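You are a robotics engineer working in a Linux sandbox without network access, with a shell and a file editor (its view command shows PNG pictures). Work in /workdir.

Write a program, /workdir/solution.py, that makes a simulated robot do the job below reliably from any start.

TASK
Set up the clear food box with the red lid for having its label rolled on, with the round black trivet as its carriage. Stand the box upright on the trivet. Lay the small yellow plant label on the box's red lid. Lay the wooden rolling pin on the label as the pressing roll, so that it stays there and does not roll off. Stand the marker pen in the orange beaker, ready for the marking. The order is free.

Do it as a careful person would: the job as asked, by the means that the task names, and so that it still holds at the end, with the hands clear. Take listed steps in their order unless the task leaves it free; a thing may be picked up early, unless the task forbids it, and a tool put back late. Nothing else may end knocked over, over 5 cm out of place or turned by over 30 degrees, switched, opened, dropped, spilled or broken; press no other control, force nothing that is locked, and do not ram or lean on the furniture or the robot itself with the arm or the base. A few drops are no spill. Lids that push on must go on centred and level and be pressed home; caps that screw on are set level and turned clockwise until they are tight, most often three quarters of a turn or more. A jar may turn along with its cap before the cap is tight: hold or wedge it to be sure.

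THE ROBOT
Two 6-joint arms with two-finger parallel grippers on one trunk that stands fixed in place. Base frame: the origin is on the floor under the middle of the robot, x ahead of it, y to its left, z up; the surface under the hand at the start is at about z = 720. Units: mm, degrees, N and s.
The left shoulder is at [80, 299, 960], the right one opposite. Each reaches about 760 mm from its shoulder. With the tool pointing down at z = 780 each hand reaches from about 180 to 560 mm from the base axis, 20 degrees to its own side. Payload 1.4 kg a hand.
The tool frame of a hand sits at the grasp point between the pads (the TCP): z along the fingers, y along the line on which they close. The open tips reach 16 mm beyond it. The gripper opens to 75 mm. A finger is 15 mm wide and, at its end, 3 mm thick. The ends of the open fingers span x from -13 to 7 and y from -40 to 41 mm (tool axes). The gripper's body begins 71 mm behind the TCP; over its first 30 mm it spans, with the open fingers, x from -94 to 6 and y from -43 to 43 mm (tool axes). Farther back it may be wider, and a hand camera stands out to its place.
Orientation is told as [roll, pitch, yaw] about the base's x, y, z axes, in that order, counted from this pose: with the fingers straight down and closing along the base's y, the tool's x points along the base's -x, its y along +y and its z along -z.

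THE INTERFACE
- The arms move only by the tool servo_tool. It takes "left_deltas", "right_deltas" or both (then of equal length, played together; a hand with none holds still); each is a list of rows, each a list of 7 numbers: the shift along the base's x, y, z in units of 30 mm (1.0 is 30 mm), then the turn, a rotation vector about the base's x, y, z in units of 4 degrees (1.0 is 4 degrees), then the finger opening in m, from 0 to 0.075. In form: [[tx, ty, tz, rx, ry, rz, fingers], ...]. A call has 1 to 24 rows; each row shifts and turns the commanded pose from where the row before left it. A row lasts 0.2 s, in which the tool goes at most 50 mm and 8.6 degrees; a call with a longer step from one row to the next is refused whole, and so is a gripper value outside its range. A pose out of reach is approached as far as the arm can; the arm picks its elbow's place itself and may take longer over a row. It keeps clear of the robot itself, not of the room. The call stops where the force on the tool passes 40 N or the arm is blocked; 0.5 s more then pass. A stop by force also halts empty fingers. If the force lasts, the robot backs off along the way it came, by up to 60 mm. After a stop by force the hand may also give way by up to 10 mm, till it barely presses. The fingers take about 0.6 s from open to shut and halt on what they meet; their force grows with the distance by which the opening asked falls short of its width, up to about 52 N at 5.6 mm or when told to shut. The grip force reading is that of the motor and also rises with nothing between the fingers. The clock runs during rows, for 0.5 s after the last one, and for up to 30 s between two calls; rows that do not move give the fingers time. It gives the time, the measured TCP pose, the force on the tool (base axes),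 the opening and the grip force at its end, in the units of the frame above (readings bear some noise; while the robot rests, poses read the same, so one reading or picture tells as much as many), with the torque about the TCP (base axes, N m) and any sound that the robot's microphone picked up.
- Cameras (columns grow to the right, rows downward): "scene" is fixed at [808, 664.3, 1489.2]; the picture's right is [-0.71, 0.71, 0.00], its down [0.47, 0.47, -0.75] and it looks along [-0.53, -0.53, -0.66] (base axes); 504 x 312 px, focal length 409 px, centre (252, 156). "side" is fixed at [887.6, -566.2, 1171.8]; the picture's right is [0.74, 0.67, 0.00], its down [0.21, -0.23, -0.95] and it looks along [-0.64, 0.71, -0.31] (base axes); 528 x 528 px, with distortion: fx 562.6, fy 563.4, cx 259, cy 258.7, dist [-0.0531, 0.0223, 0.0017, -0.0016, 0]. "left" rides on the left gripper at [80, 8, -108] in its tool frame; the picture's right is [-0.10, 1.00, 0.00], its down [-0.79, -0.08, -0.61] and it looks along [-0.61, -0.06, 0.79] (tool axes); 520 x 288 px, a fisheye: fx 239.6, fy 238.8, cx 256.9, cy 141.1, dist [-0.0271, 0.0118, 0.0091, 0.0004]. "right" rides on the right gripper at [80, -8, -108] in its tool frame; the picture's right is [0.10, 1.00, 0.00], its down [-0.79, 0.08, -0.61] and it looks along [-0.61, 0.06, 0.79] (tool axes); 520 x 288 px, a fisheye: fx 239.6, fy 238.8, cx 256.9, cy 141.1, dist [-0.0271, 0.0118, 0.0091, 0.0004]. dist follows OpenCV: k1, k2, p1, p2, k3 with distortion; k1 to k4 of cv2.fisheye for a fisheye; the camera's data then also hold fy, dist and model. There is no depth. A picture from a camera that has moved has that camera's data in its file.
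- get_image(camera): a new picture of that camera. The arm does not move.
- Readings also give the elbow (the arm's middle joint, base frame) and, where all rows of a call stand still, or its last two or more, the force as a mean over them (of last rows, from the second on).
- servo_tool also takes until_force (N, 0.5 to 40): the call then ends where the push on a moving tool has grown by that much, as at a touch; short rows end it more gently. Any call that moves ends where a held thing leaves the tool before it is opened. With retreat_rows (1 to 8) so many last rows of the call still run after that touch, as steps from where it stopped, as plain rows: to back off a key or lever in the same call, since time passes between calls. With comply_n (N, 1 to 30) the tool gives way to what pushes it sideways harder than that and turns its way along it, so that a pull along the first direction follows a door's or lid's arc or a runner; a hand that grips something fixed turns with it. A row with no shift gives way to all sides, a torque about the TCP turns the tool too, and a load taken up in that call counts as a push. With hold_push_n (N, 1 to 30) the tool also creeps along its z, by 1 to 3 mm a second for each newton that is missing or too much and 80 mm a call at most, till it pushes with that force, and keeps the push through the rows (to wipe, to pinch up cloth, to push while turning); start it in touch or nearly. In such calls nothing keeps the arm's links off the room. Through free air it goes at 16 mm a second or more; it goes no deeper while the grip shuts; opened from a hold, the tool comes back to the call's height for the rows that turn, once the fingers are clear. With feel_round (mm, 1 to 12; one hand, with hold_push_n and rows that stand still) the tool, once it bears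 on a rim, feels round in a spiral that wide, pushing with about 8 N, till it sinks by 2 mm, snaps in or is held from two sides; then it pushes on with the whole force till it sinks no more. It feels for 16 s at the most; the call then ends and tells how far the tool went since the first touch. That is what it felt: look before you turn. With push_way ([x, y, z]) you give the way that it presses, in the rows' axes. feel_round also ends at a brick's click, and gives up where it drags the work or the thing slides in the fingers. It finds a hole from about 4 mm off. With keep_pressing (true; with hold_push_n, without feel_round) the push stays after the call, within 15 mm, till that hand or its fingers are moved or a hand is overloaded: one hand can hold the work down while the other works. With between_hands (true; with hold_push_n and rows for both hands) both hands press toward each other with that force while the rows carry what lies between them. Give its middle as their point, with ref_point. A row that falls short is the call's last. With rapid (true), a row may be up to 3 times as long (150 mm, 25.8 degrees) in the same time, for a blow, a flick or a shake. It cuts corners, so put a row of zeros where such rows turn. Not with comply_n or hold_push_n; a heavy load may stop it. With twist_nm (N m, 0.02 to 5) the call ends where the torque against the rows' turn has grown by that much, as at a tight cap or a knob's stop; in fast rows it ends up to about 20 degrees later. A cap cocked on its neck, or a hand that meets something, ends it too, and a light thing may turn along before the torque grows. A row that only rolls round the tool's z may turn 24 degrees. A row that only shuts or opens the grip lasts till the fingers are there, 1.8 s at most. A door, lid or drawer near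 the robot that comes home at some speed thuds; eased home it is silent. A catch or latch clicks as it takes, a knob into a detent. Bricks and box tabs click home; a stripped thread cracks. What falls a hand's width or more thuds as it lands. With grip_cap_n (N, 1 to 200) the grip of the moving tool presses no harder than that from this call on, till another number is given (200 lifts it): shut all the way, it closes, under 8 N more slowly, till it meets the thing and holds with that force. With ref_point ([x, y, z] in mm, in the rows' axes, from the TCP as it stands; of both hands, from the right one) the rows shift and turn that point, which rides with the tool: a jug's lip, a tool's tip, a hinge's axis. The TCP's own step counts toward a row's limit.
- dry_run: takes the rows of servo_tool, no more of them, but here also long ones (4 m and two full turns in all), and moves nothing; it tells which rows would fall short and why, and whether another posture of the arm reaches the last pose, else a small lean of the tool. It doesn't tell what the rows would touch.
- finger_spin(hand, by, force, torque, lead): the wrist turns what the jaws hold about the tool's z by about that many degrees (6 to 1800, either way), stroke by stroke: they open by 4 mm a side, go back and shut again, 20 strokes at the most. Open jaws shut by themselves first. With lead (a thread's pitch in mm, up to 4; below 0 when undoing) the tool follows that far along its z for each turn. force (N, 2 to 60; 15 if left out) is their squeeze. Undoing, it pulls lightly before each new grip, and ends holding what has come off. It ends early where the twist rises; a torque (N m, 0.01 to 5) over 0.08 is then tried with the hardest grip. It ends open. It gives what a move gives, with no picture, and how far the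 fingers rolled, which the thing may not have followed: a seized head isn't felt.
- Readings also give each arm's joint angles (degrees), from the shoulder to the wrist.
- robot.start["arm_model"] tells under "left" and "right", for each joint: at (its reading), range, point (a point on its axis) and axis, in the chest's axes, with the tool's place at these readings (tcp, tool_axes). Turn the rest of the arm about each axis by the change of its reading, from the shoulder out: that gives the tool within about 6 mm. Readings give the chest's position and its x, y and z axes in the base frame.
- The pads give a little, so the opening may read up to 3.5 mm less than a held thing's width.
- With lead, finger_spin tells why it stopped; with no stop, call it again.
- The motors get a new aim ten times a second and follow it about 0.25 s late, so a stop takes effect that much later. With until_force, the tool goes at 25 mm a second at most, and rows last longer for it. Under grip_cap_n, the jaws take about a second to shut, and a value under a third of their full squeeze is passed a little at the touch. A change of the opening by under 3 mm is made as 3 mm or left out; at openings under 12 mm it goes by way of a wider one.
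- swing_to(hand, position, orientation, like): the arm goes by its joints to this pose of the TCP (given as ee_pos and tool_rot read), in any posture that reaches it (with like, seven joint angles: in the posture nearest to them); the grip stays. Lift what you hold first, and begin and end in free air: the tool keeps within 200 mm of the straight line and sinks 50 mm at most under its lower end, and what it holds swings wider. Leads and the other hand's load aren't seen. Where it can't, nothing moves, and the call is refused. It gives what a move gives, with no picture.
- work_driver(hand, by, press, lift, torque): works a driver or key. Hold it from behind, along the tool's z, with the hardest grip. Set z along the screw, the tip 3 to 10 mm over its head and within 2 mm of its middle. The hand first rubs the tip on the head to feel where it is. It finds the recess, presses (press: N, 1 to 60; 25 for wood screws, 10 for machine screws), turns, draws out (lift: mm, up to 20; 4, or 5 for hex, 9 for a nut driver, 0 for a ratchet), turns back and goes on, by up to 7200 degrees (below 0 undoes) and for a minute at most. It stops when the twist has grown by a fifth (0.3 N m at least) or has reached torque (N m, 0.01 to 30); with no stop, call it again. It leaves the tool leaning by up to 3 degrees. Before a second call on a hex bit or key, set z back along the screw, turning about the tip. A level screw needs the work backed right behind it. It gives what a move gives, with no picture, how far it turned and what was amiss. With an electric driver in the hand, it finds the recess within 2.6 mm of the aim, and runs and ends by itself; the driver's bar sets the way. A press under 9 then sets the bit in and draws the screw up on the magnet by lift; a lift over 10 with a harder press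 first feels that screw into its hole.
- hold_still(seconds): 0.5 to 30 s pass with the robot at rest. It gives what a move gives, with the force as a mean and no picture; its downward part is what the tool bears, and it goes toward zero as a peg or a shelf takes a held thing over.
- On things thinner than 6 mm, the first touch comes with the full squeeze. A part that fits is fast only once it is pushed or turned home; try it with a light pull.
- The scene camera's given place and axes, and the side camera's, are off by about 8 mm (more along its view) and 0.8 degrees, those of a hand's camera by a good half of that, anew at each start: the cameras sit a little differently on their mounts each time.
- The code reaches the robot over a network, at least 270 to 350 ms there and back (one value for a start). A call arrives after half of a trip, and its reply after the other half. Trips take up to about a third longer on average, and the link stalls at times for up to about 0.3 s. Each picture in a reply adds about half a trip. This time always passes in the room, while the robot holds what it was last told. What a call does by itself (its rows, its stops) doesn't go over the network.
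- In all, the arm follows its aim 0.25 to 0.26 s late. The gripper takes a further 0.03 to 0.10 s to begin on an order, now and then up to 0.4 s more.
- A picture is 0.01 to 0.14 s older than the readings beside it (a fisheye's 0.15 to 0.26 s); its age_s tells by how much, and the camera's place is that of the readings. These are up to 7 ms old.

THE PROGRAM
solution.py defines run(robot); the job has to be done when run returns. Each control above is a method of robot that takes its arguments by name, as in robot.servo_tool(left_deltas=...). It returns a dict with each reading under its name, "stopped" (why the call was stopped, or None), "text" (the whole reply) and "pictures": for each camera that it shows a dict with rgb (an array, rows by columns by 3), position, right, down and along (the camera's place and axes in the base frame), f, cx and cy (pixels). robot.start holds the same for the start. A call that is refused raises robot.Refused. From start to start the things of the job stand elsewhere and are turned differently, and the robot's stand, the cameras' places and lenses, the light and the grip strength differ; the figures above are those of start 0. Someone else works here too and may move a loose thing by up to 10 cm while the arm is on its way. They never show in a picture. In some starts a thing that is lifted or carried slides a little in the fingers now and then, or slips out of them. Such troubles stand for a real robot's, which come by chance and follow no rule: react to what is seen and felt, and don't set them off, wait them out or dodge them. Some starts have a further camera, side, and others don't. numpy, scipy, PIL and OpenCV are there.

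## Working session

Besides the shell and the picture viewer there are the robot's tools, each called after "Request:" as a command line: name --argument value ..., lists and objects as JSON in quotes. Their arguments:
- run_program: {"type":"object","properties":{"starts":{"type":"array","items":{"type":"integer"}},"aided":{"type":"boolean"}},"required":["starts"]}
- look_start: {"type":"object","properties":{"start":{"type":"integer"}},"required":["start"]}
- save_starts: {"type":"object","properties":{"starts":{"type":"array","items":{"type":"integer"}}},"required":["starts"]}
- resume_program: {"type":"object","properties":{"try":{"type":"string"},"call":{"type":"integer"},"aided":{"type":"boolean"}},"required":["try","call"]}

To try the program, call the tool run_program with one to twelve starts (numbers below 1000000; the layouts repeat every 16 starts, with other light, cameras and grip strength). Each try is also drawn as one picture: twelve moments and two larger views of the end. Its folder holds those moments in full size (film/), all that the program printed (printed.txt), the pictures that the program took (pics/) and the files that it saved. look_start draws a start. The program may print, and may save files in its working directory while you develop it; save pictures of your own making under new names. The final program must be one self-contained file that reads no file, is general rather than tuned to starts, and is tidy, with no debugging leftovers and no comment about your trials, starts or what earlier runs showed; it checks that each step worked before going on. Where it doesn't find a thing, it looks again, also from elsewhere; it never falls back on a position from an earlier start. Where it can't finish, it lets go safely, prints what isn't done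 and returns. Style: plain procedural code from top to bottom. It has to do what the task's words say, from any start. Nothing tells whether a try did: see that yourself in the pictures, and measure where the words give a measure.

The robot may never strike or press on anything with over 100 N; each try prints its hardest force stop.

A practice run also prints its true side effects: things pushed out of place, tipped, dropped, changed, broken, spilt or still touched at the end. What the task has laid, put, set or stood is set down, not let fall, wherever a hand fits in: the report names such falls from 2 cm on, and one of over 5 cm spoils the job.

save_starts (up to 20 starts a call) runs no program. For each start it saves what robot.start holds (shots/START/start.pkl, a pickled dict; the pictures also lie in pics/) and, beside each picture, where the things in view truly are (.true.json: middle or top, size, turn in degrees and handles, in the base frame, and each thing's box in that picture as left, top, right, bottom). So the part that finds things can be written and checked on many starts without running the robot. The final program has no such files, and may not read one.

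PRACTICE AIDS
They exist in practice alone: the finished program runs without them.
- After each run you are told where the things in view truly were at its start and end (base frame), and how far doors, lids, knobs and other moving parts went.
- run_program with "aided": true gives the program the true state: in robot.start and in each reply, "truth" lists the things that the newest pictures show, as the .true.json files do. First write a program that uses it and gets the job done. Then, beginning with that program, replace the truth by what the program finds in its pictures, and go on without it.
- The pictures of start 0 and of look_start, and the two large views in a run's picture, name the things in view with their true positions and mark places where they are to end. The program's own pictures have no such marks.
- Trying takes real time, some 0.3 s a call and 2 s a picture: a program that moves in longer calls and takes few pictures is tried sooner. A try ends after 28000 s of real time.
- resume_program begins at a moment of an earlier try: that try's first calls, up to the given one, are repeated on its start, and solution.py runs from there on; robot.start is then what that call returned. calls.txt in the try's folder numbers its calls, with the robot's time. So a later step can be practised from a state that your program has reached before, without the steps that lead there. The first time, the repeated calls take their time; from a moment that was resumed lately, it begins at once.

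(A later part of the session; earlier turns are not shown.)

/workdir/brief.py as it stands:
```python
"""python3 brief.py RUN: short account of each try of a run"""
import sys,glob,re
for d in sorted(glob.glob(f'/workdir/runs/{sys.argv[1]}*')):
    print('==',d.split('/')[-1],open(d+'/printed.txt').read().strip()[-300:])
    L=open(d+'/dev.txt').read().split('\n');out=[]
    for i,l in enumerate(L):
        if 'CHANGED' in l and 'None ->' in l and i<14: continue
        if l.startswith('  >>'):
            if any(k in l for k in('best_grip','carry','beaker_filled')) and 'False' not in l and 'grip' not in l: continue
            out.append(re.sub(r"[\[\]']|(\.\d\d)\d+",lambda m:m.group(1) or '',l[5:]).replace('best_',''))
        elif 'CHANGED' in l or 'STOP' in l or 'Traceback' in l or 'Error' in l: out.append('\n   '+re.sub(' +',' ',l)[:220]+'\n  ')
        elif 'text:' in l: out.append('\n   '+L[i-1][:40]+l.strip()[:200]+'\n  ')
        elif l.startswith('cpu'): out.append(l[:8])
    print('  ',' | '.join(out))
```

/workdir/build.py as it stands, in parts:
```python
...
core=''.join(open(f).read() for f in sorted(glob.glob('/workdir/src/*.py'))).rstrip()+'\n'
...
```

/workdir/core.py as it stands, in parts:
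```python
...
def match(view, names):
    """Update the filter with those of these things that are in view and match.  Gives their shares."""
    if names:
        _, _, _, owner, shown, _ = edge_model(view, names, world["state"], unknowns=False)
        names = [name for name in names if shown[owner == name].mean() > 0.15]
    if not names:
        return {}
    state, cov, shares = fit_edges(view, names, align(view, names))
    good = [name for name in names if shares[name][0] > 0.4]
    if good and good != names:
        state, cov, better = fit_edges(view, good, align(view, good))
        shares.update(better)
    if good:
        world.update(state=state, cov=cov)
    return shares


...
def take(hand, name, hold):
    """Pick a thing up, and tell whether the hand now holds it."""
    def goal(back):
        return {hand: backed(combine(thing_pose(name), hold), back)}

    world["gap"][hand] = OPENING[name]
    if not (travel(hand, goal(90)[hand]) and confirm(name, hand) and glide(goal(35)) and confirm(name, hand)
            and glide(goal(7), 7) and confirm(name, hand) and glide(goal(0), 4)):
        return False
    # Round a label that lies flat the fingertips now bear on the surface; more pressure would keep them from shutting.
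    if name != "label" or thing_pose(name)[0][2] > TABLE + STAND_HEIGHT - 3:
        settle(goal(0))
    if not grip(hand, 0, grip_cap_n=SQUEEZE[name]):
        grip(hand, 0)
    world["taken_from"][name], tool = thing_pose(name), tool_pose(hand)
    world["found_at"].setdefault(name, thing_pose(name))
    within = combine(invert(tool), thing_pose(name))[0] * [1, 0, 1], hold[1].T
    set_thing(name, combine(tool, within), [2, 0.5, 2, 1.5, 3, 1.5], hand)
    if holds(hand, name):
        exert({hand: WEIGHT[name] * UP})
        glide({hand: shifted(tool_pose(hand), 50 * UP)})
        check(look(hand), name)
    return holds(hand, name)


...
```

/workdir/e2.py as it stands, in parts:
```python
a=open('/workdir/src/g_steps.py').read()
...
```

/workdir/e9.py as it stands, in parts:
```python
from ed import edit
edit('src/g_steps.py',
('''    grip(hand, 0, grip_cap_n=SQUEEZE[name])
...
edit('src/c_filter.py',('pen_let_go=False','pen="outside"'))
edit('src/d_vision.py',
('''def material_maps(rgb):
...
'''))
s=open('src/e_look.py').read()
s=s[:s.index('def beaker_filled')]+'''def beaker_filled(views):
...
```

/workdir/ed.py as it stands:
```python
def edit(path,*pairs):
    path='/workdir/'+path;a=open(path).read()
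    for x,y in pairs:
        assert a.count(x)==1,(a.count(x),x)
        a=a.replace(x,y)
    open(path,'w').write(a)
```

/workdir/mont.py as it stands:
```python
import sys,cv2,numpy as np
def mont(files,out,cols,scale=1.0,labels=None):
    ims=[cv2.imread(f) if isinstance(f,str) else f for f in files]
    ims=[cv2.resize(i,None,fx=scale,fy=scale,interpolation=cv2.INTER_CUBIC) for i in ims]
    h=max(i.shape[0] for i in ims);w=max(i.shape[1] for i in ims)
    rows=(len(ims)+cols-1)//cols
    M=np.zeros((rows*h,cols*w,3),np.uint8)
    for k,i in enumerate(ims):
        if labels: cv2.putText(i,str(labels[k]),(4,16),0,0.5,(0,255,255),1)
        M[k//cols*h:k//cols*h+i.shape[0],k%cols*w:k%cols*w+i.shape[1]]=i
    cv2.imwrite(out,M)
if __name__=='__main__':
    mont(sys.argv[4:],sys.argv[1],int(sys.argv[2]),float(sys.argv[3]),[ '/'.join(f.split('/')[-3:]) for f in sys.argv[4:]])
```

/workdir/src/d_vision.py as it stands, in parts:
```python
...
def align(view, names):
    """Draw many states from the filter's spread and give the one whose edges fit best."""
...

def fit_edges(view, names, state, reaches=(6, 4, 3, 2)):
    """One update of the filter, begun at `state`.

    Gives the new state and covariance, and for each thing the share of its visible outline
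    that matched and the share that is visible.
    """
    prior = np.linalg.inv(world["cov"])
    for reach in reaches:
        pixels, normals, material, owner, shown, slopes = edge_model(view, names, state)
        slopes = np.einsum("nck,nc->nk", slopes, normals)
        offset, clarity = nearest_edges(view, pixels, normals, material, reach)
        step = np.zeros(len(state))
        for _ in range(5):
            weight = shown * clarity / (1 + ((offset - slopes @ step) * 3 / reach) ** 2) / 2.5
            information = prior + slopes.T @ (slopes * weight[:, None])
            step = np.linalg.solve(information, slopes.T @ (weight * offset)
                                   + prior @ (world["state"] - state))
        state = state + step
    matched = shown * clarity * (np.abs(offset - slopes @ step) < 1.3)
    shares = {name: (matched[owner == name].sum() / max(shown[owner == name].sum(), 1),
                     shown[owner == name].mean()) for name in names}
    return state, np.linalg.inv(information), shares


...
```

```bash
cd /workdir && cat > e10.py <<'E'
from ed import edit
edit('src/g_steps.py',
('''    # Round a label that lies flat the fingertips now bear on the surface; more pressure would keep them from shutting.
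''','''    # Beside a label that lies flat the fingertips now bear on the surface; pressed harder they would not shut.
'''))
edit('src/e_look.py',
('''        state, cov, better = fit_edges(view, good, align(view, good))
        shares.update(better)
''','''        state, cov, refitted = fit_edges(view, good, align(view, good))
        shares.update(refitted)
'''))
edit('src/d_vision.py',
('def fit_edges(view, names, state, reaches=(6, 4, 3, 2)):','def fit_edges(view, names, state):'),
('for reach in reaches:','for reach in (6, 4, 3, 2):'))
E
python3 e10.py && python3 build.py dev && python3 -c "import pyflakes" ; python3 - <<'E'
import ast,re,collections
src=open('/workdir/core.py').read();t=ast.parse(src)
names=[n.name for n in t.body if isinstance(n,ast.FunctionDef)]+[x.id for n in t.body if isinstance(n,ast.Assign) for x in n.targets if isinstance(x,ast.Name)]
uses=collections.Counter(n.id for n in ast.walk(t) if isinstance(n,ast.Name) and isinstance(n.ctx,ast.Load))
print('unused',[n for n in names if not uses[n]])
for f in ast.walk(t):
    if isinstance(f,ast.FunctionDef):
        st={n.id for n in ast.walk(f) if isinstance(n,ast.Name) and isinstance(n.ctx,ast.Store)}|{a.arg for a in f.args.args}
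        ld={n.id for n in ast.walk(f) if isinstance(n,ast.Name) and isinstance(n.ctx,ast.Load)}
        if st-ld-{'_'}: print(f.name,'unused locals',st-ld-{'_'})
        if st&set(names): print(f.name,'shadows',st&set(names))
E
```

```text
unused ['to_angles']
backed shadows {'distance'}
along_line shadows {'run'}
in_place unused locals {'axes'}Traceback (most recent call last):
  File "<string>", line 1, in <module>
    import pyflakes
ModuleNotFoundError: No module named 'pyflakes'
```

Request:
run_program --starts '[56,57,58,59,60,61,62,63,64,65,66,67]' --aided true

```text
start 56: the program ran to its end; ended at 317 s after 164 calls; force stops 0; side effects: food box tipped; picture: runs/029_start56/film.png
truly, at the start (base frame, mm): food box middle [490.0, -176.0, 750.0], turned -90.0 degrees; trivet middle [500.0, 4.0, 729.0], turned -90.0 degrees; plant label middle [600.0, 164.0, 813.0], turned -90.0 degrees; lid middle [490.0, -176.0, 779.0], turned -90.0 degrees; rolling pin middle [350.0, 14.0, 748.0], turned -90.0 degrees; marker pen middle [455.0, 304.0, 729.0], turned -116.0 degrees; orange beaker middle [638.0, 279.0, 778.0], turned 176.0 degrees; measuring jug middle [700.0, -337.0, 792.0], turned -110.0 degrees; hand scoop middle [715.0, -171.0, 741.0], turned -4.0 degrees; tumbler middle [600.0, 164.0, 766.0], turned -90.0 degrees; kitchen scale tare button middle [714.0, -41.0, 739.0], slid to -0.0 (shut 0.0, open 2.0)
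truly, at the end (base frame, mm): food box middle [476.0, 4.0, 780.0], turned -78.0 degrees; trivet middle [501.0, 15.0, 729.0], turned -92.0 degrees; plant label middle [600.0, 164.0, 813.0], turned -90.0 degrees; lid middle [503.0, 10.0, 787.0], turned -78.0 degrees; rolling pin middle [350.0, 14.0, 748.0], turned -90.0 degrees; marker pen middle [639.0, 283.0, 791.0], turned 6.0 degrees; orange beaker middle [638.0, 279.0, 778.0], turned 176.0 degrees; tumbler middle [600.0, 164.0, 766.0], turned -90.0 degrees; measuring jug middle [700.0, -337.0, 792.0], turned -110.0 degrees
truly, parts that move: kitchen scale tare button slides from 0 (shut) to 2 (open) mm: -0 at the start, -0 to -0 on the way, -0 at the end
Not done: the box does not stand on the trivet; the label does not lie on the lid; the rolling pin does not lie on the label

start 57: the program ran to its end; ended at 532 s after 291 calls; force stops 0; side effects: none; picture: runs/029_start57/film.png
truly, at the start (base frame, mm): food box middle [440.0, -147.0, 750.0], turned -90.0 degrees; trivet middle [453.0, 48.0, 729.0], turned 1.0 degrees; plant label middle [550.0, 193.0, 813.0], turned -90.0 degrees; lid middle [440.0, -147.0, 779.0], turned -90.0 degrees; rolling pin middle [294.0, 59.0, 748.0], turned 89.0 degrees; marker pen middle [431.0, 263.0, 729.0], turned 82.0 degrees; orange beaker middle [457.0, 422.0, 778.0], turned 93.0 degrees; measuring jug middle [650.0, -307.0, 792.0], turned -110.0 degrees; hand scoop middle [665.0, -142.0, 741.0], turned -4.0 degrees; tumbler middle [550.0, 193.0, 766.0], turned -90.0 degrees; kitchen scale tare button middle [664.0, -12.0, 739.0], slid to -0.0 (shut 0.0, open 2.0)
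truly, at the end (base frame, mm): food box middle [455.0, 48.0, 768.0], turned -88.0 degrees; trivet middle [453.0, 48.0, 729.0], turned 1.0 degrees; plant label middle [456.0, 8.0, 806.0], turned -177.0 degrees; lid middle [455.0, 47.0, 797.0], turned -88.0 degrees; rolling pin middle [458.0, 20.0, 834.0], turned 92.0 degrees; marker pen middle [471.0, 414.0, 790.0], turned 151.0 degrees; orange beaker middle [457.0, 422.0, 778.0], turned 93.0 degrees; tumbler middle [550.0, 193.0, 766.0], turned -90.0 degrees; measuring jug middle [650.0, -307.0, 792.0], turned -110.0 degrees; blue canister cap middle [759.0, 368.0, 907.0], turned -87.0 degrees; hand scoop middle [665.0, -142.0, 741.0], turned -4.0 degrees
truly, parts that move: kitchen scale tare button slides from 0 (shut) to 2 (open) mm: -0 at the start, -0 to -0 on the way, -0 at the end
Done.

start 58: the program ran to its end; ended at 498 s after 297 calls; force stops 0; side effects: none; picture: runs/029_start58/film.png
truly, at the start (base frame, mm): food box middle [540.0, -169.0, 750.0], turned -90.0 degrees; trivet middle [541.0, 28.0, 729.0], turned -89.0 degrees; plant label middle [650.0, 171.0, 813.0], turned -90.0 degrees; lid middle [540.0, -169.0, 779.0], turned -90.0 degrees; rolling pin middle [381.0, -15.0, 748.0], turned -93.0 degrees; marker pen middle [495.0, 215.0, 729.0], turned -70.0 degrees; orange beaker middle [628.0, 312.0, 778.0], turned 64.0 degrees
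truly, at the end (base frame, mm): food box middle [544.0, 26.0, 768.0], turned -92.0 degrees; trivet middle [541.0, 28.0, 729.0], turned -89.0 degrees; plant label middle [538.0, -8.0, 806.0], turned -172.0 degrees; lid middle [544.0, 26.0, 797.0], turned -92.0 degrees; rolling pin middle [543.0, 2.0, 835.0], turned -91.0 degrees; marker pen middle [644.0, 314.0, 790.0], turned 16.0 degrees; orange beaker middle [629.0, 312.0, 778.0], turned 64.0 degrees; tumbler middle [650.0, 171.0, 766.0], turned -90.0 degrees
truly, parts that move: kitchen scale tare button slides from 0 (shut) to 2 (open) mm: -0 at the start, -0 to -0 on the way, -0 at the end
Done.

start 59: the program ran to its end; ended at 677 s after 382 calls; force stops 0; side effects: none; picture: runs/029_start59/film.png
truly, at the start (base frame, mm): food box middle [473.0, -290.0, 750.0], turned -90.0 degrees; trivet middle [483.0, -110.0, 729.0], turned -90.0 degrees; plant label middle [583.0, 50.0, 813.0], turned -90.0 degrees; lid middle [473.0, -290.0, 779.0], turned -90.0 degrees; rolling pin middle [333.0, -100.0, 748.0], turned -90.0 degrees; marker pen middle [407.0, 88.0, 729.0], turned -111.0 degrees; orange beaker middle [438.0, 268.0, 778.0], turned -154.0 degrees; tumbler middle [583.0, 50.0, 766.0], turned -90.0 degrees
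truly, at the end (base frame, mm): food box middle [489.0, -111.0, 768.0], turned -93.0 degrees; trivet middle [483.0, -110.0, 729.0], turned -90.0 degrees; plant label middle [476.0, -146.0, 806.0], turned -163.0 degrees; lid middle [489.0, -111.0, 797.0], turned -93.0 degrees; rolling pin middle [486.0, -135.0, 835.0], turned -94.0 degrees; marker pen middle [448.0, 255.0, 790.0], turned -38.0 degrees; orange beaker middle [439.0, 267.0, 778.0], turned -154.0 degrees; measuring jug middle [683.0, -450.0, 792.0], turned -110.0 degrees; tumbler middle [583.0, 50.0, 766.0], turned -90.0 degrees; hand scoop middle [698.0, -285.0, 741.0], turned -4.0 degrees
truly, parts that move: kitchen scale tare button slides from 0 (shut) to 2 (open) mm: -0 at the start, -0 to -0 on the way, -0 at the end
Done.

start 60: the program ran to its end; ended at 636 s after 359 calls; force stops 0; side effects: none; picture: runs/029_start60/film.png
truly, at the start (base frame, mm): food box middle [440.0, -138.0, 750.0], turned -90.0 degrees; trivet middle [450.0, 42.0, 729.0], turned -90.0 degrees; plant label middle [550.0, 202.0, 813.0], turned -90.0 degrees; lid middle [440.0, -138.0, 779.0], turned -90.0 degrees; rolling pin middle [300.0, 52.0, 748.0], turned -90.0 degrees; marker pen middle [423.0, 258.0, 729.0], turned -13.0 degrees; orange beaker middle [450.0, 366.0, 778.0], turned -131.0 degrees; measuring jug middle [650.0, -299.0, 792.0], turned -110.0 degrees; hand scoop middle [665.0, -133.0, 741.0], turned -4.0 degrees; tumbler middle [550.0, 202.0, 766.0], turned -90.0 degrees; kitchen scale tare button middle [664.0, -3.0, 739.0], slid to -0.0 (shut 0.0, open 2.0)
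truly, at the end (base frame, mm): food box middle [452.0, 41.0, 768.0], turned -87.0 degrees; trivet middle [450.0, 42.0, 729.0], turned -90.0 degrees; plant label middle [455.0, 7.0, 806.0], turned -177.0 degrees; lid middle [452.0, 41.0, 797.0], turned -87.0 degrees; rolling pin middle [455.0, 16.0, 835.0], turned -88.0 degrees; marker pen middle [463.0, 372.0, 789.0], turned 37.0 degrees; orange beaker middle [451.0, 366.0, 778.0], turned -131.0 degrees; tumbler middle [550.0, 202.0, 766.0], turned -90.0 degrees; measuring jug middle [650.0, -299.0, 792.0], turned -110.0 degrees; blue canister cap middle [759.0, 377.0, 907.0], turned -87.0 degrees
truly, parts that move: kitchen scale tare button slides from 0 (shut) to 2 (open) mm: -0 at the start, -0 to -0 on the way, -0 at the end
Done.

start 61: the program ran to its end; ended at 651 s after 370 calls; force stops 0; side effects: none; picture: runs/029_start61/film.png
truly, at the start (base frame, mm): food box middle [540.0, -186.0, 750.0], turned -90.0 degrees; trivet middle [550.0, -6.0, 729.0], turned -90.0 degrees; plant label middle [650.0, 154.0, 813.0], turned -90.0 degrees; lid middle [540.0, -186.0, 779.0], turned -90.0 degrees; rolling pin middle [381.0, 75.0, 748.0], turned 92.0 degrees; marker pen middle [521.0, 251.0, 729.0], turned -149.0 degrees; orange beaker middle [673.0, 272.0, 778.0], turned 53.0 degrees; tumbler middle [650.0, 154.0, 766.0], turned -90.0 degrees
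truly, at the end (base frame, mm): food box middle [553.0, -8.0, 768.0], turned -91.0 degrees; trivet middle [550.0, -6.0, 729.0], turned -90.0 degrees; plant label middle [539.0, -42.0, 807.0], turned -160.0 degrees; lid middle [553.0, -8.0, 797.0], turned -91.0 degrees; rolling pin middle [543.0, -37.0, 835.0], turned 89.0 degrees; marker pen middle [686.0, 274.0, 789.0], turned 22.0 degrees; orange beaker middle [673.0, 272.0, 778.0], turned 53.0 degrees; tumbler middle [650.0, 154.0, 766.0], turned -90.0 degrees
truly, parts that move: kitchen scale tare button slides from 0 (shut) to 2 (open) mm: -0 at the start, -0 to -0 on the way, -0 at the end
Done.

start 62: the program did not end by itself; ended at 302 s after 189 calls; force stops 0; side effects: plant label is still touched; picture: runs/029_start62/film.png
truly, at the start (base frame, mm): food box middle [440.0, -148.0, 750.0], turned -90.0 degrees; trivet middle [450.0, 32.0, 729.0], turned -90.0 degrees; plant label middle [550.0, 192.0, 813.0], turned -90.0 degrees; lid middle [440.0, -148.0, 779.0], turned -90.0 degrees; rolling pin middle [317.0, -49.0, 748.0], turned -90.0 degrees; marker pen middle [312.0, 235.0, 729.0], turned 146.0 degrees; orange beaker middle [447.0, 361.0, 778.0], turned 111.0 degrees; measuring jug middle [650.0, -308.0, 792.0], turned -110.0 degrees; hand scoop middle [665.0, -143.0, 741.0], turned -4.0 degrees; tumbler middle [550.0, 192.0, 766.0], turned -90.0 degrees; kitchen scale tare button middle [664.0, -13.0, 739.0], slid to -0.0 (shut 0.0, open 2.0)
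truly, at the end (base frame, mm): food box middle [452.0, 32.0, 768.0], turned -90.0 degrees; trivet middle [450.0, 32.0, 729.0], turned -90.0 degrees; plant label middle [458.0, -3.0, 880.0], turned -180.0 degrees; lid middle [452.0, 32.0, 797.0], turned -90.0 degrees; rolling pin middle [317.0, -49.0, 748.0], turned -90.0 degrees; marker pen middle [461.0, 372.0, 790.0], turned -148.0 degrees; orange beaker middle [447.0, 361.0, 778.0], turned 111.0 degrees; tumbler middle [550.0, 192.0, 766.0], turned -90.0 degrees; kitchen scale tare button middle [664.0, -13.0, 739.0], slid to -0.0 (shut 0.0, open 2.0); hand scoop middle [665.0, -143.0, 741.0], turned -4.0 degrees; kitchen scale middle [750.0, 42.0, 729.0], turned -90.0 degrees; measuring jug middle [650.0, -308.0, 792.0], turned -110.0 degrees; plastic canister middle [763.0, 292.0, 819.0], turned -87.0 degrees
truly, parts that move: kitchen scale tare button slides from 0 (shut) to 2 (open) mm: -0 at the start, -0 to -0 on the way, -0 at the end

start 63: the program did not end by itself; ended at 268 s after 184 calls; force stops 0; side effects: none; picture: runs/029_start63/film.png
truly, at the start (base frame, mm): food box middle [540.0, -177.0, 750.0], turned -90.0 degrees; trivet middle [550.0, 3.0, 729.0], turned -90.0 degrees; plant label middle [650.0, 163.0, 813.0], turned -90.0 degrees; lid middle [540.0, -177.0, 779.0], turned -90.0 degrees; rolling pin middle [385.0, 48.0, 748.0], turned -94.0 degrees; marker pen middle [519.0, 210.0, 729.0], turned 64.0 degrees; orange beaker middle [676.0, 283.0, 778.0], turned 83.0 degrees
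truly, at the end (base frame, mm): food box middle [555.0, 3.0, 768.0], turned -91.0 degrees; trivet middle [550.0, 3.0, 729.0], turned -90.0 degrees; plant label middle [650.0, 163.0, 813.0], turned -90.0 degrees; lid middle [555.0, 3.0, 797.0], turned -91.0 degrees; rolling pin middle [385.0, 48.0, 748.0], turned -94.0 degrees; marker pen middle [693.0, 283.0, 789.0], turned 176.0 degrees; orange beaker middle [677.0, 283.0, 778.0], turned 83.0 degrees; tumbler middle [650.0, 163.0, 766.0], turned -90.0 degrees; plastic canister middle [863.0, 263.0, 819.0], turned -87.0 degrees; kitchen scale tare button middle [764.0, -42.0, 739.0], slid to -0.0 (shut 0.0, open 2.0); blue canister cap middle [859.0, 339.0, 907.0], turned -87.0 degrees; kitchen scale middle [850.0, 13.0, 729.0], turned -90.0 degrees; hand scoop middle [765.0, -172.0, 741.0], turned -4.0 degrees
truly, parts that move: kitchen scale tare button slides from 0 (shut) to 2 (open) mm: -0 at the start, -0 to -0 on the way, -0 at the end

start 64: the program ran to its end; ended at 529 s after 291 calls; force stops 0; side effects: none; picture: runs/029_start64/film.png
truly, at the start (base frame, mm): food box middle [440.0, -119.0, 750.0], turned -90.0 degrees; trivet middle [450.0, 61.0, 729.0], turned -90.0 degrees; plant label middle [550.0, 221.0, 813.0], turned -90.0 degrees; lid middle [440.0, -119.0, 779.0], turned -90.0 degrees; rolling pin middle [282.0, 130.0, 748.0], turned 93.0 degrees; marker pen middle [425.0, 305.0, 729.0], turned 90.0 degrees; orange beaker middle [422.0, 479.0, 778.0], turned -23.0 degrees; measuring jug middle [650.0, -279.0, 792.0], turned -110.0 degrees; hand scoop middle [665.0, -114.0, 741.0], turned -4.0 degrees; tumbler middle [550.0, 221.0, 766.0], turned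 -90.0 degrees; kitchen scale tare button middle [664.0, 16.0, 739.0], slid to -0.0 (shut 0.0, open 2.0)
truly, at the end (base frame, mm): food box middle [455.0, 62.0, 768.0], turned -88.0 degrees; trivet middle [450.0, 61.0, 729.0], turned -90.0 degrees; plant label middle [456.0, 24.0, 806.0], turned -177.0 degrees; lid middle [455.0, 62.0, 797.0], turned -88.0 degrees; rolling pin middle [460.0, 35.0, 835.0], turned 92.0 degrees; marker pen middle [431.0, 490.0, 789.0], turned -131.0 degrees; orange beaker middle [422.0, 479.0, 778.0], turned -23.0 degrees; tumbler middle [550.0, 221.0, 766.0], turned -90.0 degrees; measuring jug middle [650.0, -279.0, 792.0], turned -110.0 degrees; blue canister cap middle [759.0, 397.0, 907.0], turned -87.0 degrees
truly, parts that move: kitchen scale tare button slides from 0 (shut) to 2 (open) mm: -0 at the start, -0 to -0 on the way, -0 at the end
Done.

start 65: the program ran to its end; ended at 510 s after 294 calls; force stops 0; side effects: none; picture: runs/029_start65/film.png
truly, at the start (base frame, mm): food box middle [490.0, -222.0, 750.0], turned -90.0 degrees; trivet middle [545.0, -37.0, 729.0], turned 1.0 degrees; plant label middle [600.0, 118.0, 813.0], turned -90.0 degrees; lid middle [490.0, -222.0, 779.0], turned -90.0 degrees; rolling pin middle [387.0, -118.0, 748.0], turned 88.0 degrees; marker pen middle [361.0, 196.0, 729.0], turned 59.0 degrees; orange beaker middle [527.0, 321.0, 778.0], turned -53.0 degrees; tumbler middle [600.0, 118.0, 766.0], turned -90.0 degrees
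truly, at the end (base frame, mm): food box middle [549.0, -35.0, 768.0], turned -73.0 degrees; trivet middle [545.0, -37.0, 729.0], turned 1.0 degrees; plant label middle [548.0, -73.0, 806.0], turned -144.0 degrees; lid middle [549.0, -35.0, 797.0], turned -73.0 degrees; rolling pin middle [545.0, -63.0, 835.0], turned -74.0 degrees; marker pen middle [537.0, 310.0, 789.0], turned 129.0 degrees; orange beaker middle [527.0, 321.0, 778.0], turned -53.0 degrees; measuring jug middle [700.0, -382.0, 792.0], turned -110.0 degrees; tumbler middle [600.0, 118.0, 766.0], turned -90.0 degrees
truly, parts that move: kitchen scale tare button slides from 0 (shut) to 2 (open) mm: -0 at the start, -0 to -0 on the way, -0 at the end
Done.

start 66: the program did not end by itself; ended at 446 s after 268 calls; force stops 0; side effects: plant label is still touched; picture: runs/029_start66/film.png
truly, at the start (base frame, mm): food box middle [490.0, -192.0, 750.0], turned -90.0 degrees; trivet middle [500.0, -12.0, 729.0], turned -90.0 degrees; plant label middle [600.0, 148.0, 813.0], turned -90.0 degrees; lid middle [490.0, -192.0, 779.0], turned -90.0 degrees; rolling pin middle [350.0, -2.0, 748.0], turned -90.0 degrees; marker pen middle [477.0, 216.0, 729.0], turned -138.0 degrees; orange beaker middle [514.0, 380.0, 778.0], turned -119.0 degrees; measuring jug middle [700.0, -353.0, 792.0], turned -110.0 degrees; hand scoop middle [715.0, -187.0, 741.0], turned -4.0 degrees; tumbler middle [600.0, 148.0, 766.0], turned -90.0 degrees; kitchen scale tare button middle [714.0, -57.0, 739.0], slid to -0.0 (shut 0.0, open 2.0)
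truly, at the end (base frame, mm): food box middle [506.0, -12.0, 768.0], turned -92.0 degrees; trivet middle [500.0, -12.0, 729.0], turned -90.0 degrees; plant label middle [499.0, -50.0, 851.0], turned -172.0 degrees; lid middle [506.0, -12.0, 797.0], turned -92.0 degrees; rolling pin middle [350.0, -2.0, 748.0], turned -90.0 degrees; marker pen middle [528.0, 386.0, 789.0], turned 41.0 degrees; orange beaker middle [515.0, 381.0, 778.0], turned -119.0 degrees; tumbler middle [600.0, 148.0, 766.0], turned -90.0 degrees; kitchen scale tare button middle [714.0, -57.0, 739.0], slid to -0.0 (shut 0.0, open 2.0); hand scoop middle [715.0, -187.0, 741.0], turned -4.0 degrees; kitchen scale middle [800.0, -2.0, 729.0], turned -90.0 degrees; measuring jug middle [700.0, -353.0, 792.0], turned -110.0 degrees; plastic canister middle [813.0, 247.0, 819.0], turned -87.0 degrees
truly, parts that move: kitchen scale tare button slides from 0 (shut) to 2 (open) mm: -0 at the start, -0 to -0 on the way, -0 at the end

start 67: the program ran to its end; ended at 555 s after 337 calls; force stops 0; side effects: none; picture: runs/029_start67/film.png
truly, at the start (base frame, mm): food box middle [440.0, -252.0, 750.0], turned -90.0 degrees; trivet middle [450.0, -72.0, 729.0], turned -90.0 degrees; plant label middle [550.0, 88.0, 813.0], turned -90.0 degrees; lid middle [440.0, -252.0, 779.0], turned -90.0 degrees; rolling pin middle [286.0, -141.0, 748.0], turned -94.0 degrees; marker pen middle [356.0, 202.0, 729.0], turned -6.0 degrees; orange beaker middle [466.0, 344.0, 778.0], turned 93.0 degrees; tumbler middle [550.0, 88.0, 766.0], turned -90.0 degrees
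truly, at the end (base frame, mm): food box middle [453.0, -72.0, 768.0], turned -92.0 degrees; trivet middle [450.0, -72.0, 729.0], turned -90.0 degrees; plant label middle [445.0, -111.0, 806.0], turned -171.0 degrees; lid middle [453.0, -73.0, 797.0], turned -92.0 degrees; rolling pin middle [448.0, -98.0, 834.0], turned -92.0 degrees; marker pen middle [477.0, 356.0, 790.0], turned 56.0 degrees; orange beaker middle [466.0, 345.0, 778.0], turned 93.0 degrees; measuring jug middle [650.0, -412.0, 792.0], turned -110.0 degrees; tumbler middle [550.0, 88.0, 766.0], turned -90.0 degrees; hand scoop middle [665.0, -247.0, 741.0], turned -4.0 degrees; blue canister cap middle [759.0, 263.0, 907.0], turned -87.0 degrees
truly, parts that move: kitchen scale tare button slides from 0 (shut) to 2 (open) mm: -0 at the start, -0 to -0 on the way, -0 at the end
Done.
```

```bash
cd /workdir && python3 brief.py 029 && for s in 62 63 66; do echo == $s; ls -la runs/029_start$s; cat runs/029_start$s/printed.txt | tail -5; tail -5 runs/029_start$s/dev.txt | cut -c1-250; tail -3 runs/029_start$s/calls.txt | cut -c1-200; done; df -h /workdir; free -m
```

```text
== 029_start56 Not done: the box does not stand on the trivet; the label does not lie on the lid; the rolling pin does not lie on the label
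   grip pen 3s left | take left, pen 7s True | setting left, pen 0s 0.96 | put left, pen, beaker 14s True | 
    check trivet 2s CHANGED [511.2 -1.6 728.3] -> [512.1 8.8 728.5] [11,-6,0]
   | cpu 116.
== 029_start57 Done.
   grip pen 2s left | take left, pen 6s True | setting left, pen 0s 0.87 | put left, pen, beaker 10s True | grip label 0s left | take left, label 15s True | setting left, label 0s 0.99 | put left, label, box 6s True | release label rel   1. -39.  20. tilt 1 box 455.  48. 797. | grip pin 0s left | take left, pin 22s True | setting left, pin 0s 0.94 | put left, pin, box 8s True | release pin rel   2. -28.  37. tilt 20 box 455.  48. 797. | cpu 133.
== 029_start58 Done.
   grip pen 1s left | take left, pen 6s True | setting left, pen 0s 0.91 | put left, pen, beaker 7s True | grip label 0s left | take left, label 17s True | setting left, label 0s 0.94 | put left, label, box 5s True | release label rel  -6. -34.  19. tilt 10 box 544.  26. 797. | grip pin 0s right | take right, pin 6s True | setting right, pin 0s 0.98 | put right, pin, box 22s True | release pin rel   2. -25.  37. tilt 12 box 544.  26. 798. | cpu 106.
== 029_start59 Done.
   grip pen 0s right | 
    check pen 4s CHANGED [419.4 92.3 729.3] -> [447. 49.6 728.8] [11,4,0]
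   | take right, pen 8s False | grip pen 1s left | take left, pen 8s True | setting left, pen 0s -1.48 | better_rest left 6s 382.3 157.5 728.9 | put left, pen 5s True | grip pen 2s left | take left, pen 9s True | setting left, pen 1s 0.82 | put left, pen, beaker 15s True | grip label 0s left | take left, label 22s True | setting left, label 0s 0.86 | put left, label, box 8s True | release label rel -13. -36.  21. tilt 9 box  489. -111.  797. | grip pin 0s right | take right, pin 8s True | setting right, pin 0s 0.98 | put right, pin, box 7s True | release pin rel  -7. -25.  38. tilt 9 box  489. -111.  798. | cpu 176.
== 029_start60 Done.
   grip pen 2s left | take left, pen 19s True | setting left, pen 0s -1.16 | better_rest left 6s 404.3 227.2 729.  | 
    check pen 0s CHANGED [398.6 226.9 753.4] -> [397.7 226.6 753.9] [1,7,0]
   | put left, pen 7s True | grip pen 1s left | take left, pen 7s True | setting left, pen 1s 0.83 | put left, pen, beaker 9s True | grip label 0s left | take left, label 29s True | setting left, label 0s 0.99 | put left, label, box 21s True | release label rel   2. -35.  18. tilt 1 box 452.  42. 797. | grip pin 0s left | take left, pin 7s True | setting left, pin 0s 0.94 | put left, pin, box 8s True | release pin rel   2. -25.  38. tilt 20 box 452.  41. 797. | cpu 187.
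== 029_start61 Done.
   grip pen 0s left | take left, pen 6s True | setting left, pen 0s -2.21 | better_rest left 4s 534.9 252.  729.1 | put left, pen 7s True | grip pen 2s left | take left, pen 8s True | setting left, pen 0s 0.85 | put left, pen, beaker 10s True | grip label 0s left | 
    check label 0s CHANGED [658.4 152.9 854.9] -> [661. 153.5 856.9] [10,-1,-2]
   | take left, label 21s True | setting left, label 0s 0.78 | put left, label, box 7s True | release label rel -14. -34.  16. tilt 10 box 553.  -8. 797. | grip pin 0s right | take right, pin 6s True | setting right, pin 0s 0.98 | put right, pin, box 7s True | release pin rel  -7. -29.  39. tilt 10 box 553.  -8. 797. | cpu 150.
== 029_start62 
   grip pen 2s left | take left, pen 8s True | setting left, pen 0s 0.90 | put left, pen, beaker 10s True | grip label 0s left | take left, label 48s True | setting left, label 0s 0.99
== 029_start63 
   grip pen 1s left | 
    check pen 0s CHANGED [523. 207.2 729.3] -> [563.4 178.5 729.4] [0,0,1]
   | take left, pen 4s False | grip pen 1s left | take left, pen 7s True | setting left, pen 0s 0.78 | put left, pen, beaker 8s True | grip label 0s left
== 029_start64 Done.
   grip pen 2s left | take left, pen 7s True | setting left, pen 0s 0.84 | put left, pen, beaker 8s True | grip label 0s left | take left, label 16s True | setting left, label 0s 0.99 | put left, label, box 16s True | release label rel   1. -37.  15. tilt 0 box 455.  62. 797. | grip pin 0s left | take left, pin 6s True | setting left, pin 0s 0.94 | put left, pin, box 23s True | release pin rel   3. -27.  38. tilt 22 box 455.  62. 797. | cpu 133.
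== 029_start65 Done.
   grip pen 2s left | take left, pen 7s True | setting left, pen 0s 0.98 | put left, pen, beaker 10s True | grip label 0s left | take left, label 18s True | setting left, label 0s 0.64 | put left, label, box 15s True | release label rel  -1. -38.  16. tilt 11 box 550. -35. 797. | grip pin 0s right | take right, pin 6s True | setting right, pin 0s 0.91 | put right, pin, box 24s True | release pin rel  -4. -30.  37. tilt 19 box 549. -35. 798. | cpu 120.
== 029_start66 
   grip pen 1s left | take left, pen 7s True | setting left, pen 0s -1.34 | better_rest left 4s 476.  213.6 729.2 | put left, pen 5s True | grip pen 1s left | take left, pen 7s True | setting left, pen 0s 0.91 | put left, pen, beaker 13s True | grip label 0s left | take left, label 6s True | setting left, label 0s 0.94
== 029_start67 Done.
   grip pen 1s left | take left, pen 7s True | setting left, pen 0s 0.99 | put left, pen, beaker 10s True | grip label 0s left | take left, label 8s True | setting left, label 0s 0.94 | put left, label, box 24s True | release label rel  -8. -38.  15. tilt 10 box 453. -72. 797. | grip pin 0s right | 
   #247 t=373 glide<take<g<carry 9 r [ 282.5 -137.7 803.1] F[ 0.4 -0.8 -0.2] gap 0.0 g31 STOP stopped in row 9 (right hand): the held thing left the tool; the commanded pose is now the measured one 
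   | 
    check pin 1s CHANGED [ 280.2 -138.7 805.3] -> [ 280.7 -140.9 750.9] [-4,0,3]
   | take right, pin 7s False | 
    check pin 4s CHANGED None -> [ 280. -141.5 747.8] [-5,0,0]
   | grip pin 0s right | take right, pin 6s True | setting right, pin 0s 0.98 | put right, pin, box 22s True | release pin rel  -5. -26.  38. tilt 0 box 453. -73. 797. | cpu 148.
== 62
total 1964
drwxr-xr-x  4 agent agent    4096 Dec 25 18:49 .
drwxr-xr-x 79 agent agent    4096 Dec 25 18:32 ..
-rw-r--r--  1 agent agent    4030 Jan  1  1970 calls.txt
-rw-r--r--  1 agent agent    8613 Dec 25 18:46 dev.txt
drwxr-xr-x  2 agent agent    4096 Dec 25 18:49 film
-rw-r--r--  1 agent agent 1897271 Jan  1  1970 film.png
drwxr-xr-x  2 agent agent   12288 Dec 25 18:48 pics
-rw-r--r--  1 agent agent       0 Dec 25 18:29 printed.txt
-rw-r--r--  1 agent agent   65686 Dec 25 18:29 solution.py
#181 look 2s box:0.87[-2,4,0] trivet:0.93[-1,3,-1] beaker:0.87[-1,5,-1] label*:0.49[-1,4,1] pin:0.80[0,3,0]
  >> take ['left', 'label'] 48s True
  >> best_setting ['left', 'label'] 0s 0.9966666666666667
#182 t=296 travel<put<g<carry  24 l [472.2  29.  887.7] F[-3.6  2.5 -0.6] gap 10.0 g26  
#183 t=299 travel<put<g<carry  9 l [454.1   0.8 890.7] F[-5.2  3.2 -0.6] gap 10.0 g26  
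187 300.9 s get_image
188 301.5 s get_image
189 302.0 s get_image
== 63
total 1864
drwxr-xr-x  4 agent agent    4096 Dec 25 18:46 .
drwxr-xr-x 79 agent agent    4096 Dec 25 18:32 ..
-rw-r--r--  1 agent agent    3920 Jan  1  1970 calls.txt
-rw-r--r--  1 agent agent    8639 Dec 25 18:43 dev.txt
drwxr-xr-x  2 agent agent    4096 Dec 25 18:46 film
-rw-r--r--  1 agent agent 1798015 Jan  1  1970 film.png
drwxr-xr-x  2 agent agent   12288 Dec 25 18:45 pics
-rw-r--r--  1 agent agent       0 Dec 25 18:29 printed.txt
-rw-r--r--  1 agent agent   65686 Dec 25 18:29 solution.py
#170 t=250 travel<park<look_round  21 l [338.2 333.4 992.7] F[3.3 0.5 1.5] gap 0.0 g17  
#171 t=255 travel<park<look_round  22 r [ 337.2 -331.8  994.3] F[ 2.9 -1.1  1.2] gap 0.0 g39  
#177 look 2s box:0.91[5,-1,0] trivet:0.81[6,-1,-1] beaker:0.87[5,-1,-1] label:0.93[5,-1,0] pin:0.82[5,0,0]
  >> best_grip ['label'] 0s left
#178 t=265 travel<take<g<carry  22 l [583.9 162.9 889.5] F[-5.5  0.9 -1.1] gap 32.0 g0  
182 266.9 s get_image
183 267.5 s get_image
184 268.0 s get_image
== 66
total 1964
drwxr-xr-x  4 agent agent    4096 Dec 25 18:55 .
drwxr-xr-x 79 agent agent    4096 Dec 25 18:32 ..
-rw-r--r--  1 agent agent    5791 Jan  1  1970 calls.txt
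-rw-r--r--  1 agent agent   12349 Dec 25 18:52 dev.txt
drwxr-xr-x  2 agent agent    4096 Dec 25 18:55 film
-rw-r--r--  1 agent agent 1882958 Jan  1  1970 film.png
drwxr-xr-x  2 agent agent   20480 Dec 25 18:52 pics
-rw-r--r--  1 agent agent       0 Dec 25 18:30 printed.txt
-rw-r--r--  1 agent agent   65686 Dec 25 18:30 solution.py
  >> best_setting ['left', 'label'] 0s 0.9433333333333334
#254 t=429 travel<put<g<carry  24 l [505.3 -36.2 889.9] F[-4.3  2.3 -2.3] gap 10.1 g27  
#255 t=432 travel<put<g<carry  6 l [494.7 -51.4 890.5] F[ 1.8 -1.1 -0.8] gap 10.1 g27  
#261 look 1s box:0.84[-8,-6,0] trivet:0.79[-8,-7,-1] beaker:0.82[-3,-5,-1] label*:0.67[-9,-8,-1] pin:0.78[-8,-4,0]
#262 t=441 glide<put<g<carry  7 l [495.2 -58.8 866.2] F[-0.6  0.9  1.9] gap 10.1 g27  
266 443.8 s get_image
267 444.6 s get_image
268 445.4 s get_image
Filesystem      Size  Used Avail Use% Mounted on
/dev/vda        252G   17G   65G  21% /
               total        used        free      shared  buff/cache   available
Mem:            3984         392        2147          13        1697        3592
Swap:              0           0           0
```

View /workdir/runs/029_start56/film.png

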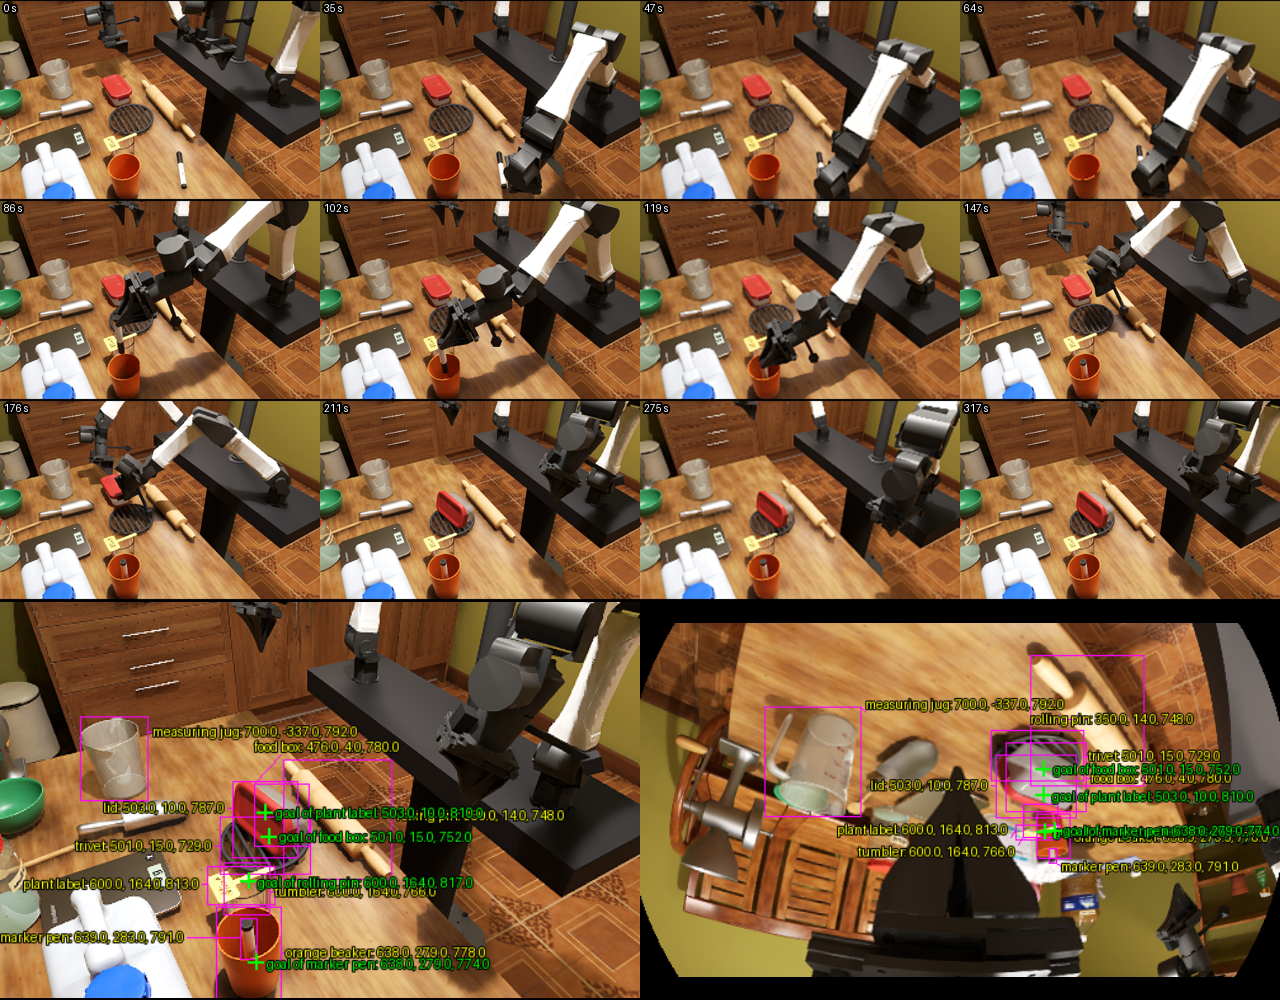

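```bash
cd /workdir && cat hist.py; python3 hist.py 029_start56 box trivet | head -40; python3 show.py 029_start56 119:*,126:* 1.3 2
```

```text
"""python3 hist.py RUN thing: true pose of a thing whenever it changed"""
import sys
from show import *
for d in sorted(glob.glob(f'/workdir/runs/{sys.argv[1]}*')):
  L=load(d)
  for n in sys.argv[2:]:
    last=None;out=[]
    for e in L:
        if n in e['truth']:
            p,a,t=e['truth'][n];v=np.r_[p,heading(a[:,0]),t or 0].round().astype(int)
            if last is None or np.abs(v-last).max()>1: out.append(f"#{e['n']}{v.tolist()}".replace(' ',''));last=v
    print(d.split('/')[-1],n,' '.join(out))
029_start56 box #8[490,-176,779,-90,0] #119[493,-180,780,-91,0] #126[497,-181,797,-92,32] #138[503,10,787,-78,76]
029_start56 trivet #8[500,4,729,-90,0] #138[501,15,729,-92,0]
```

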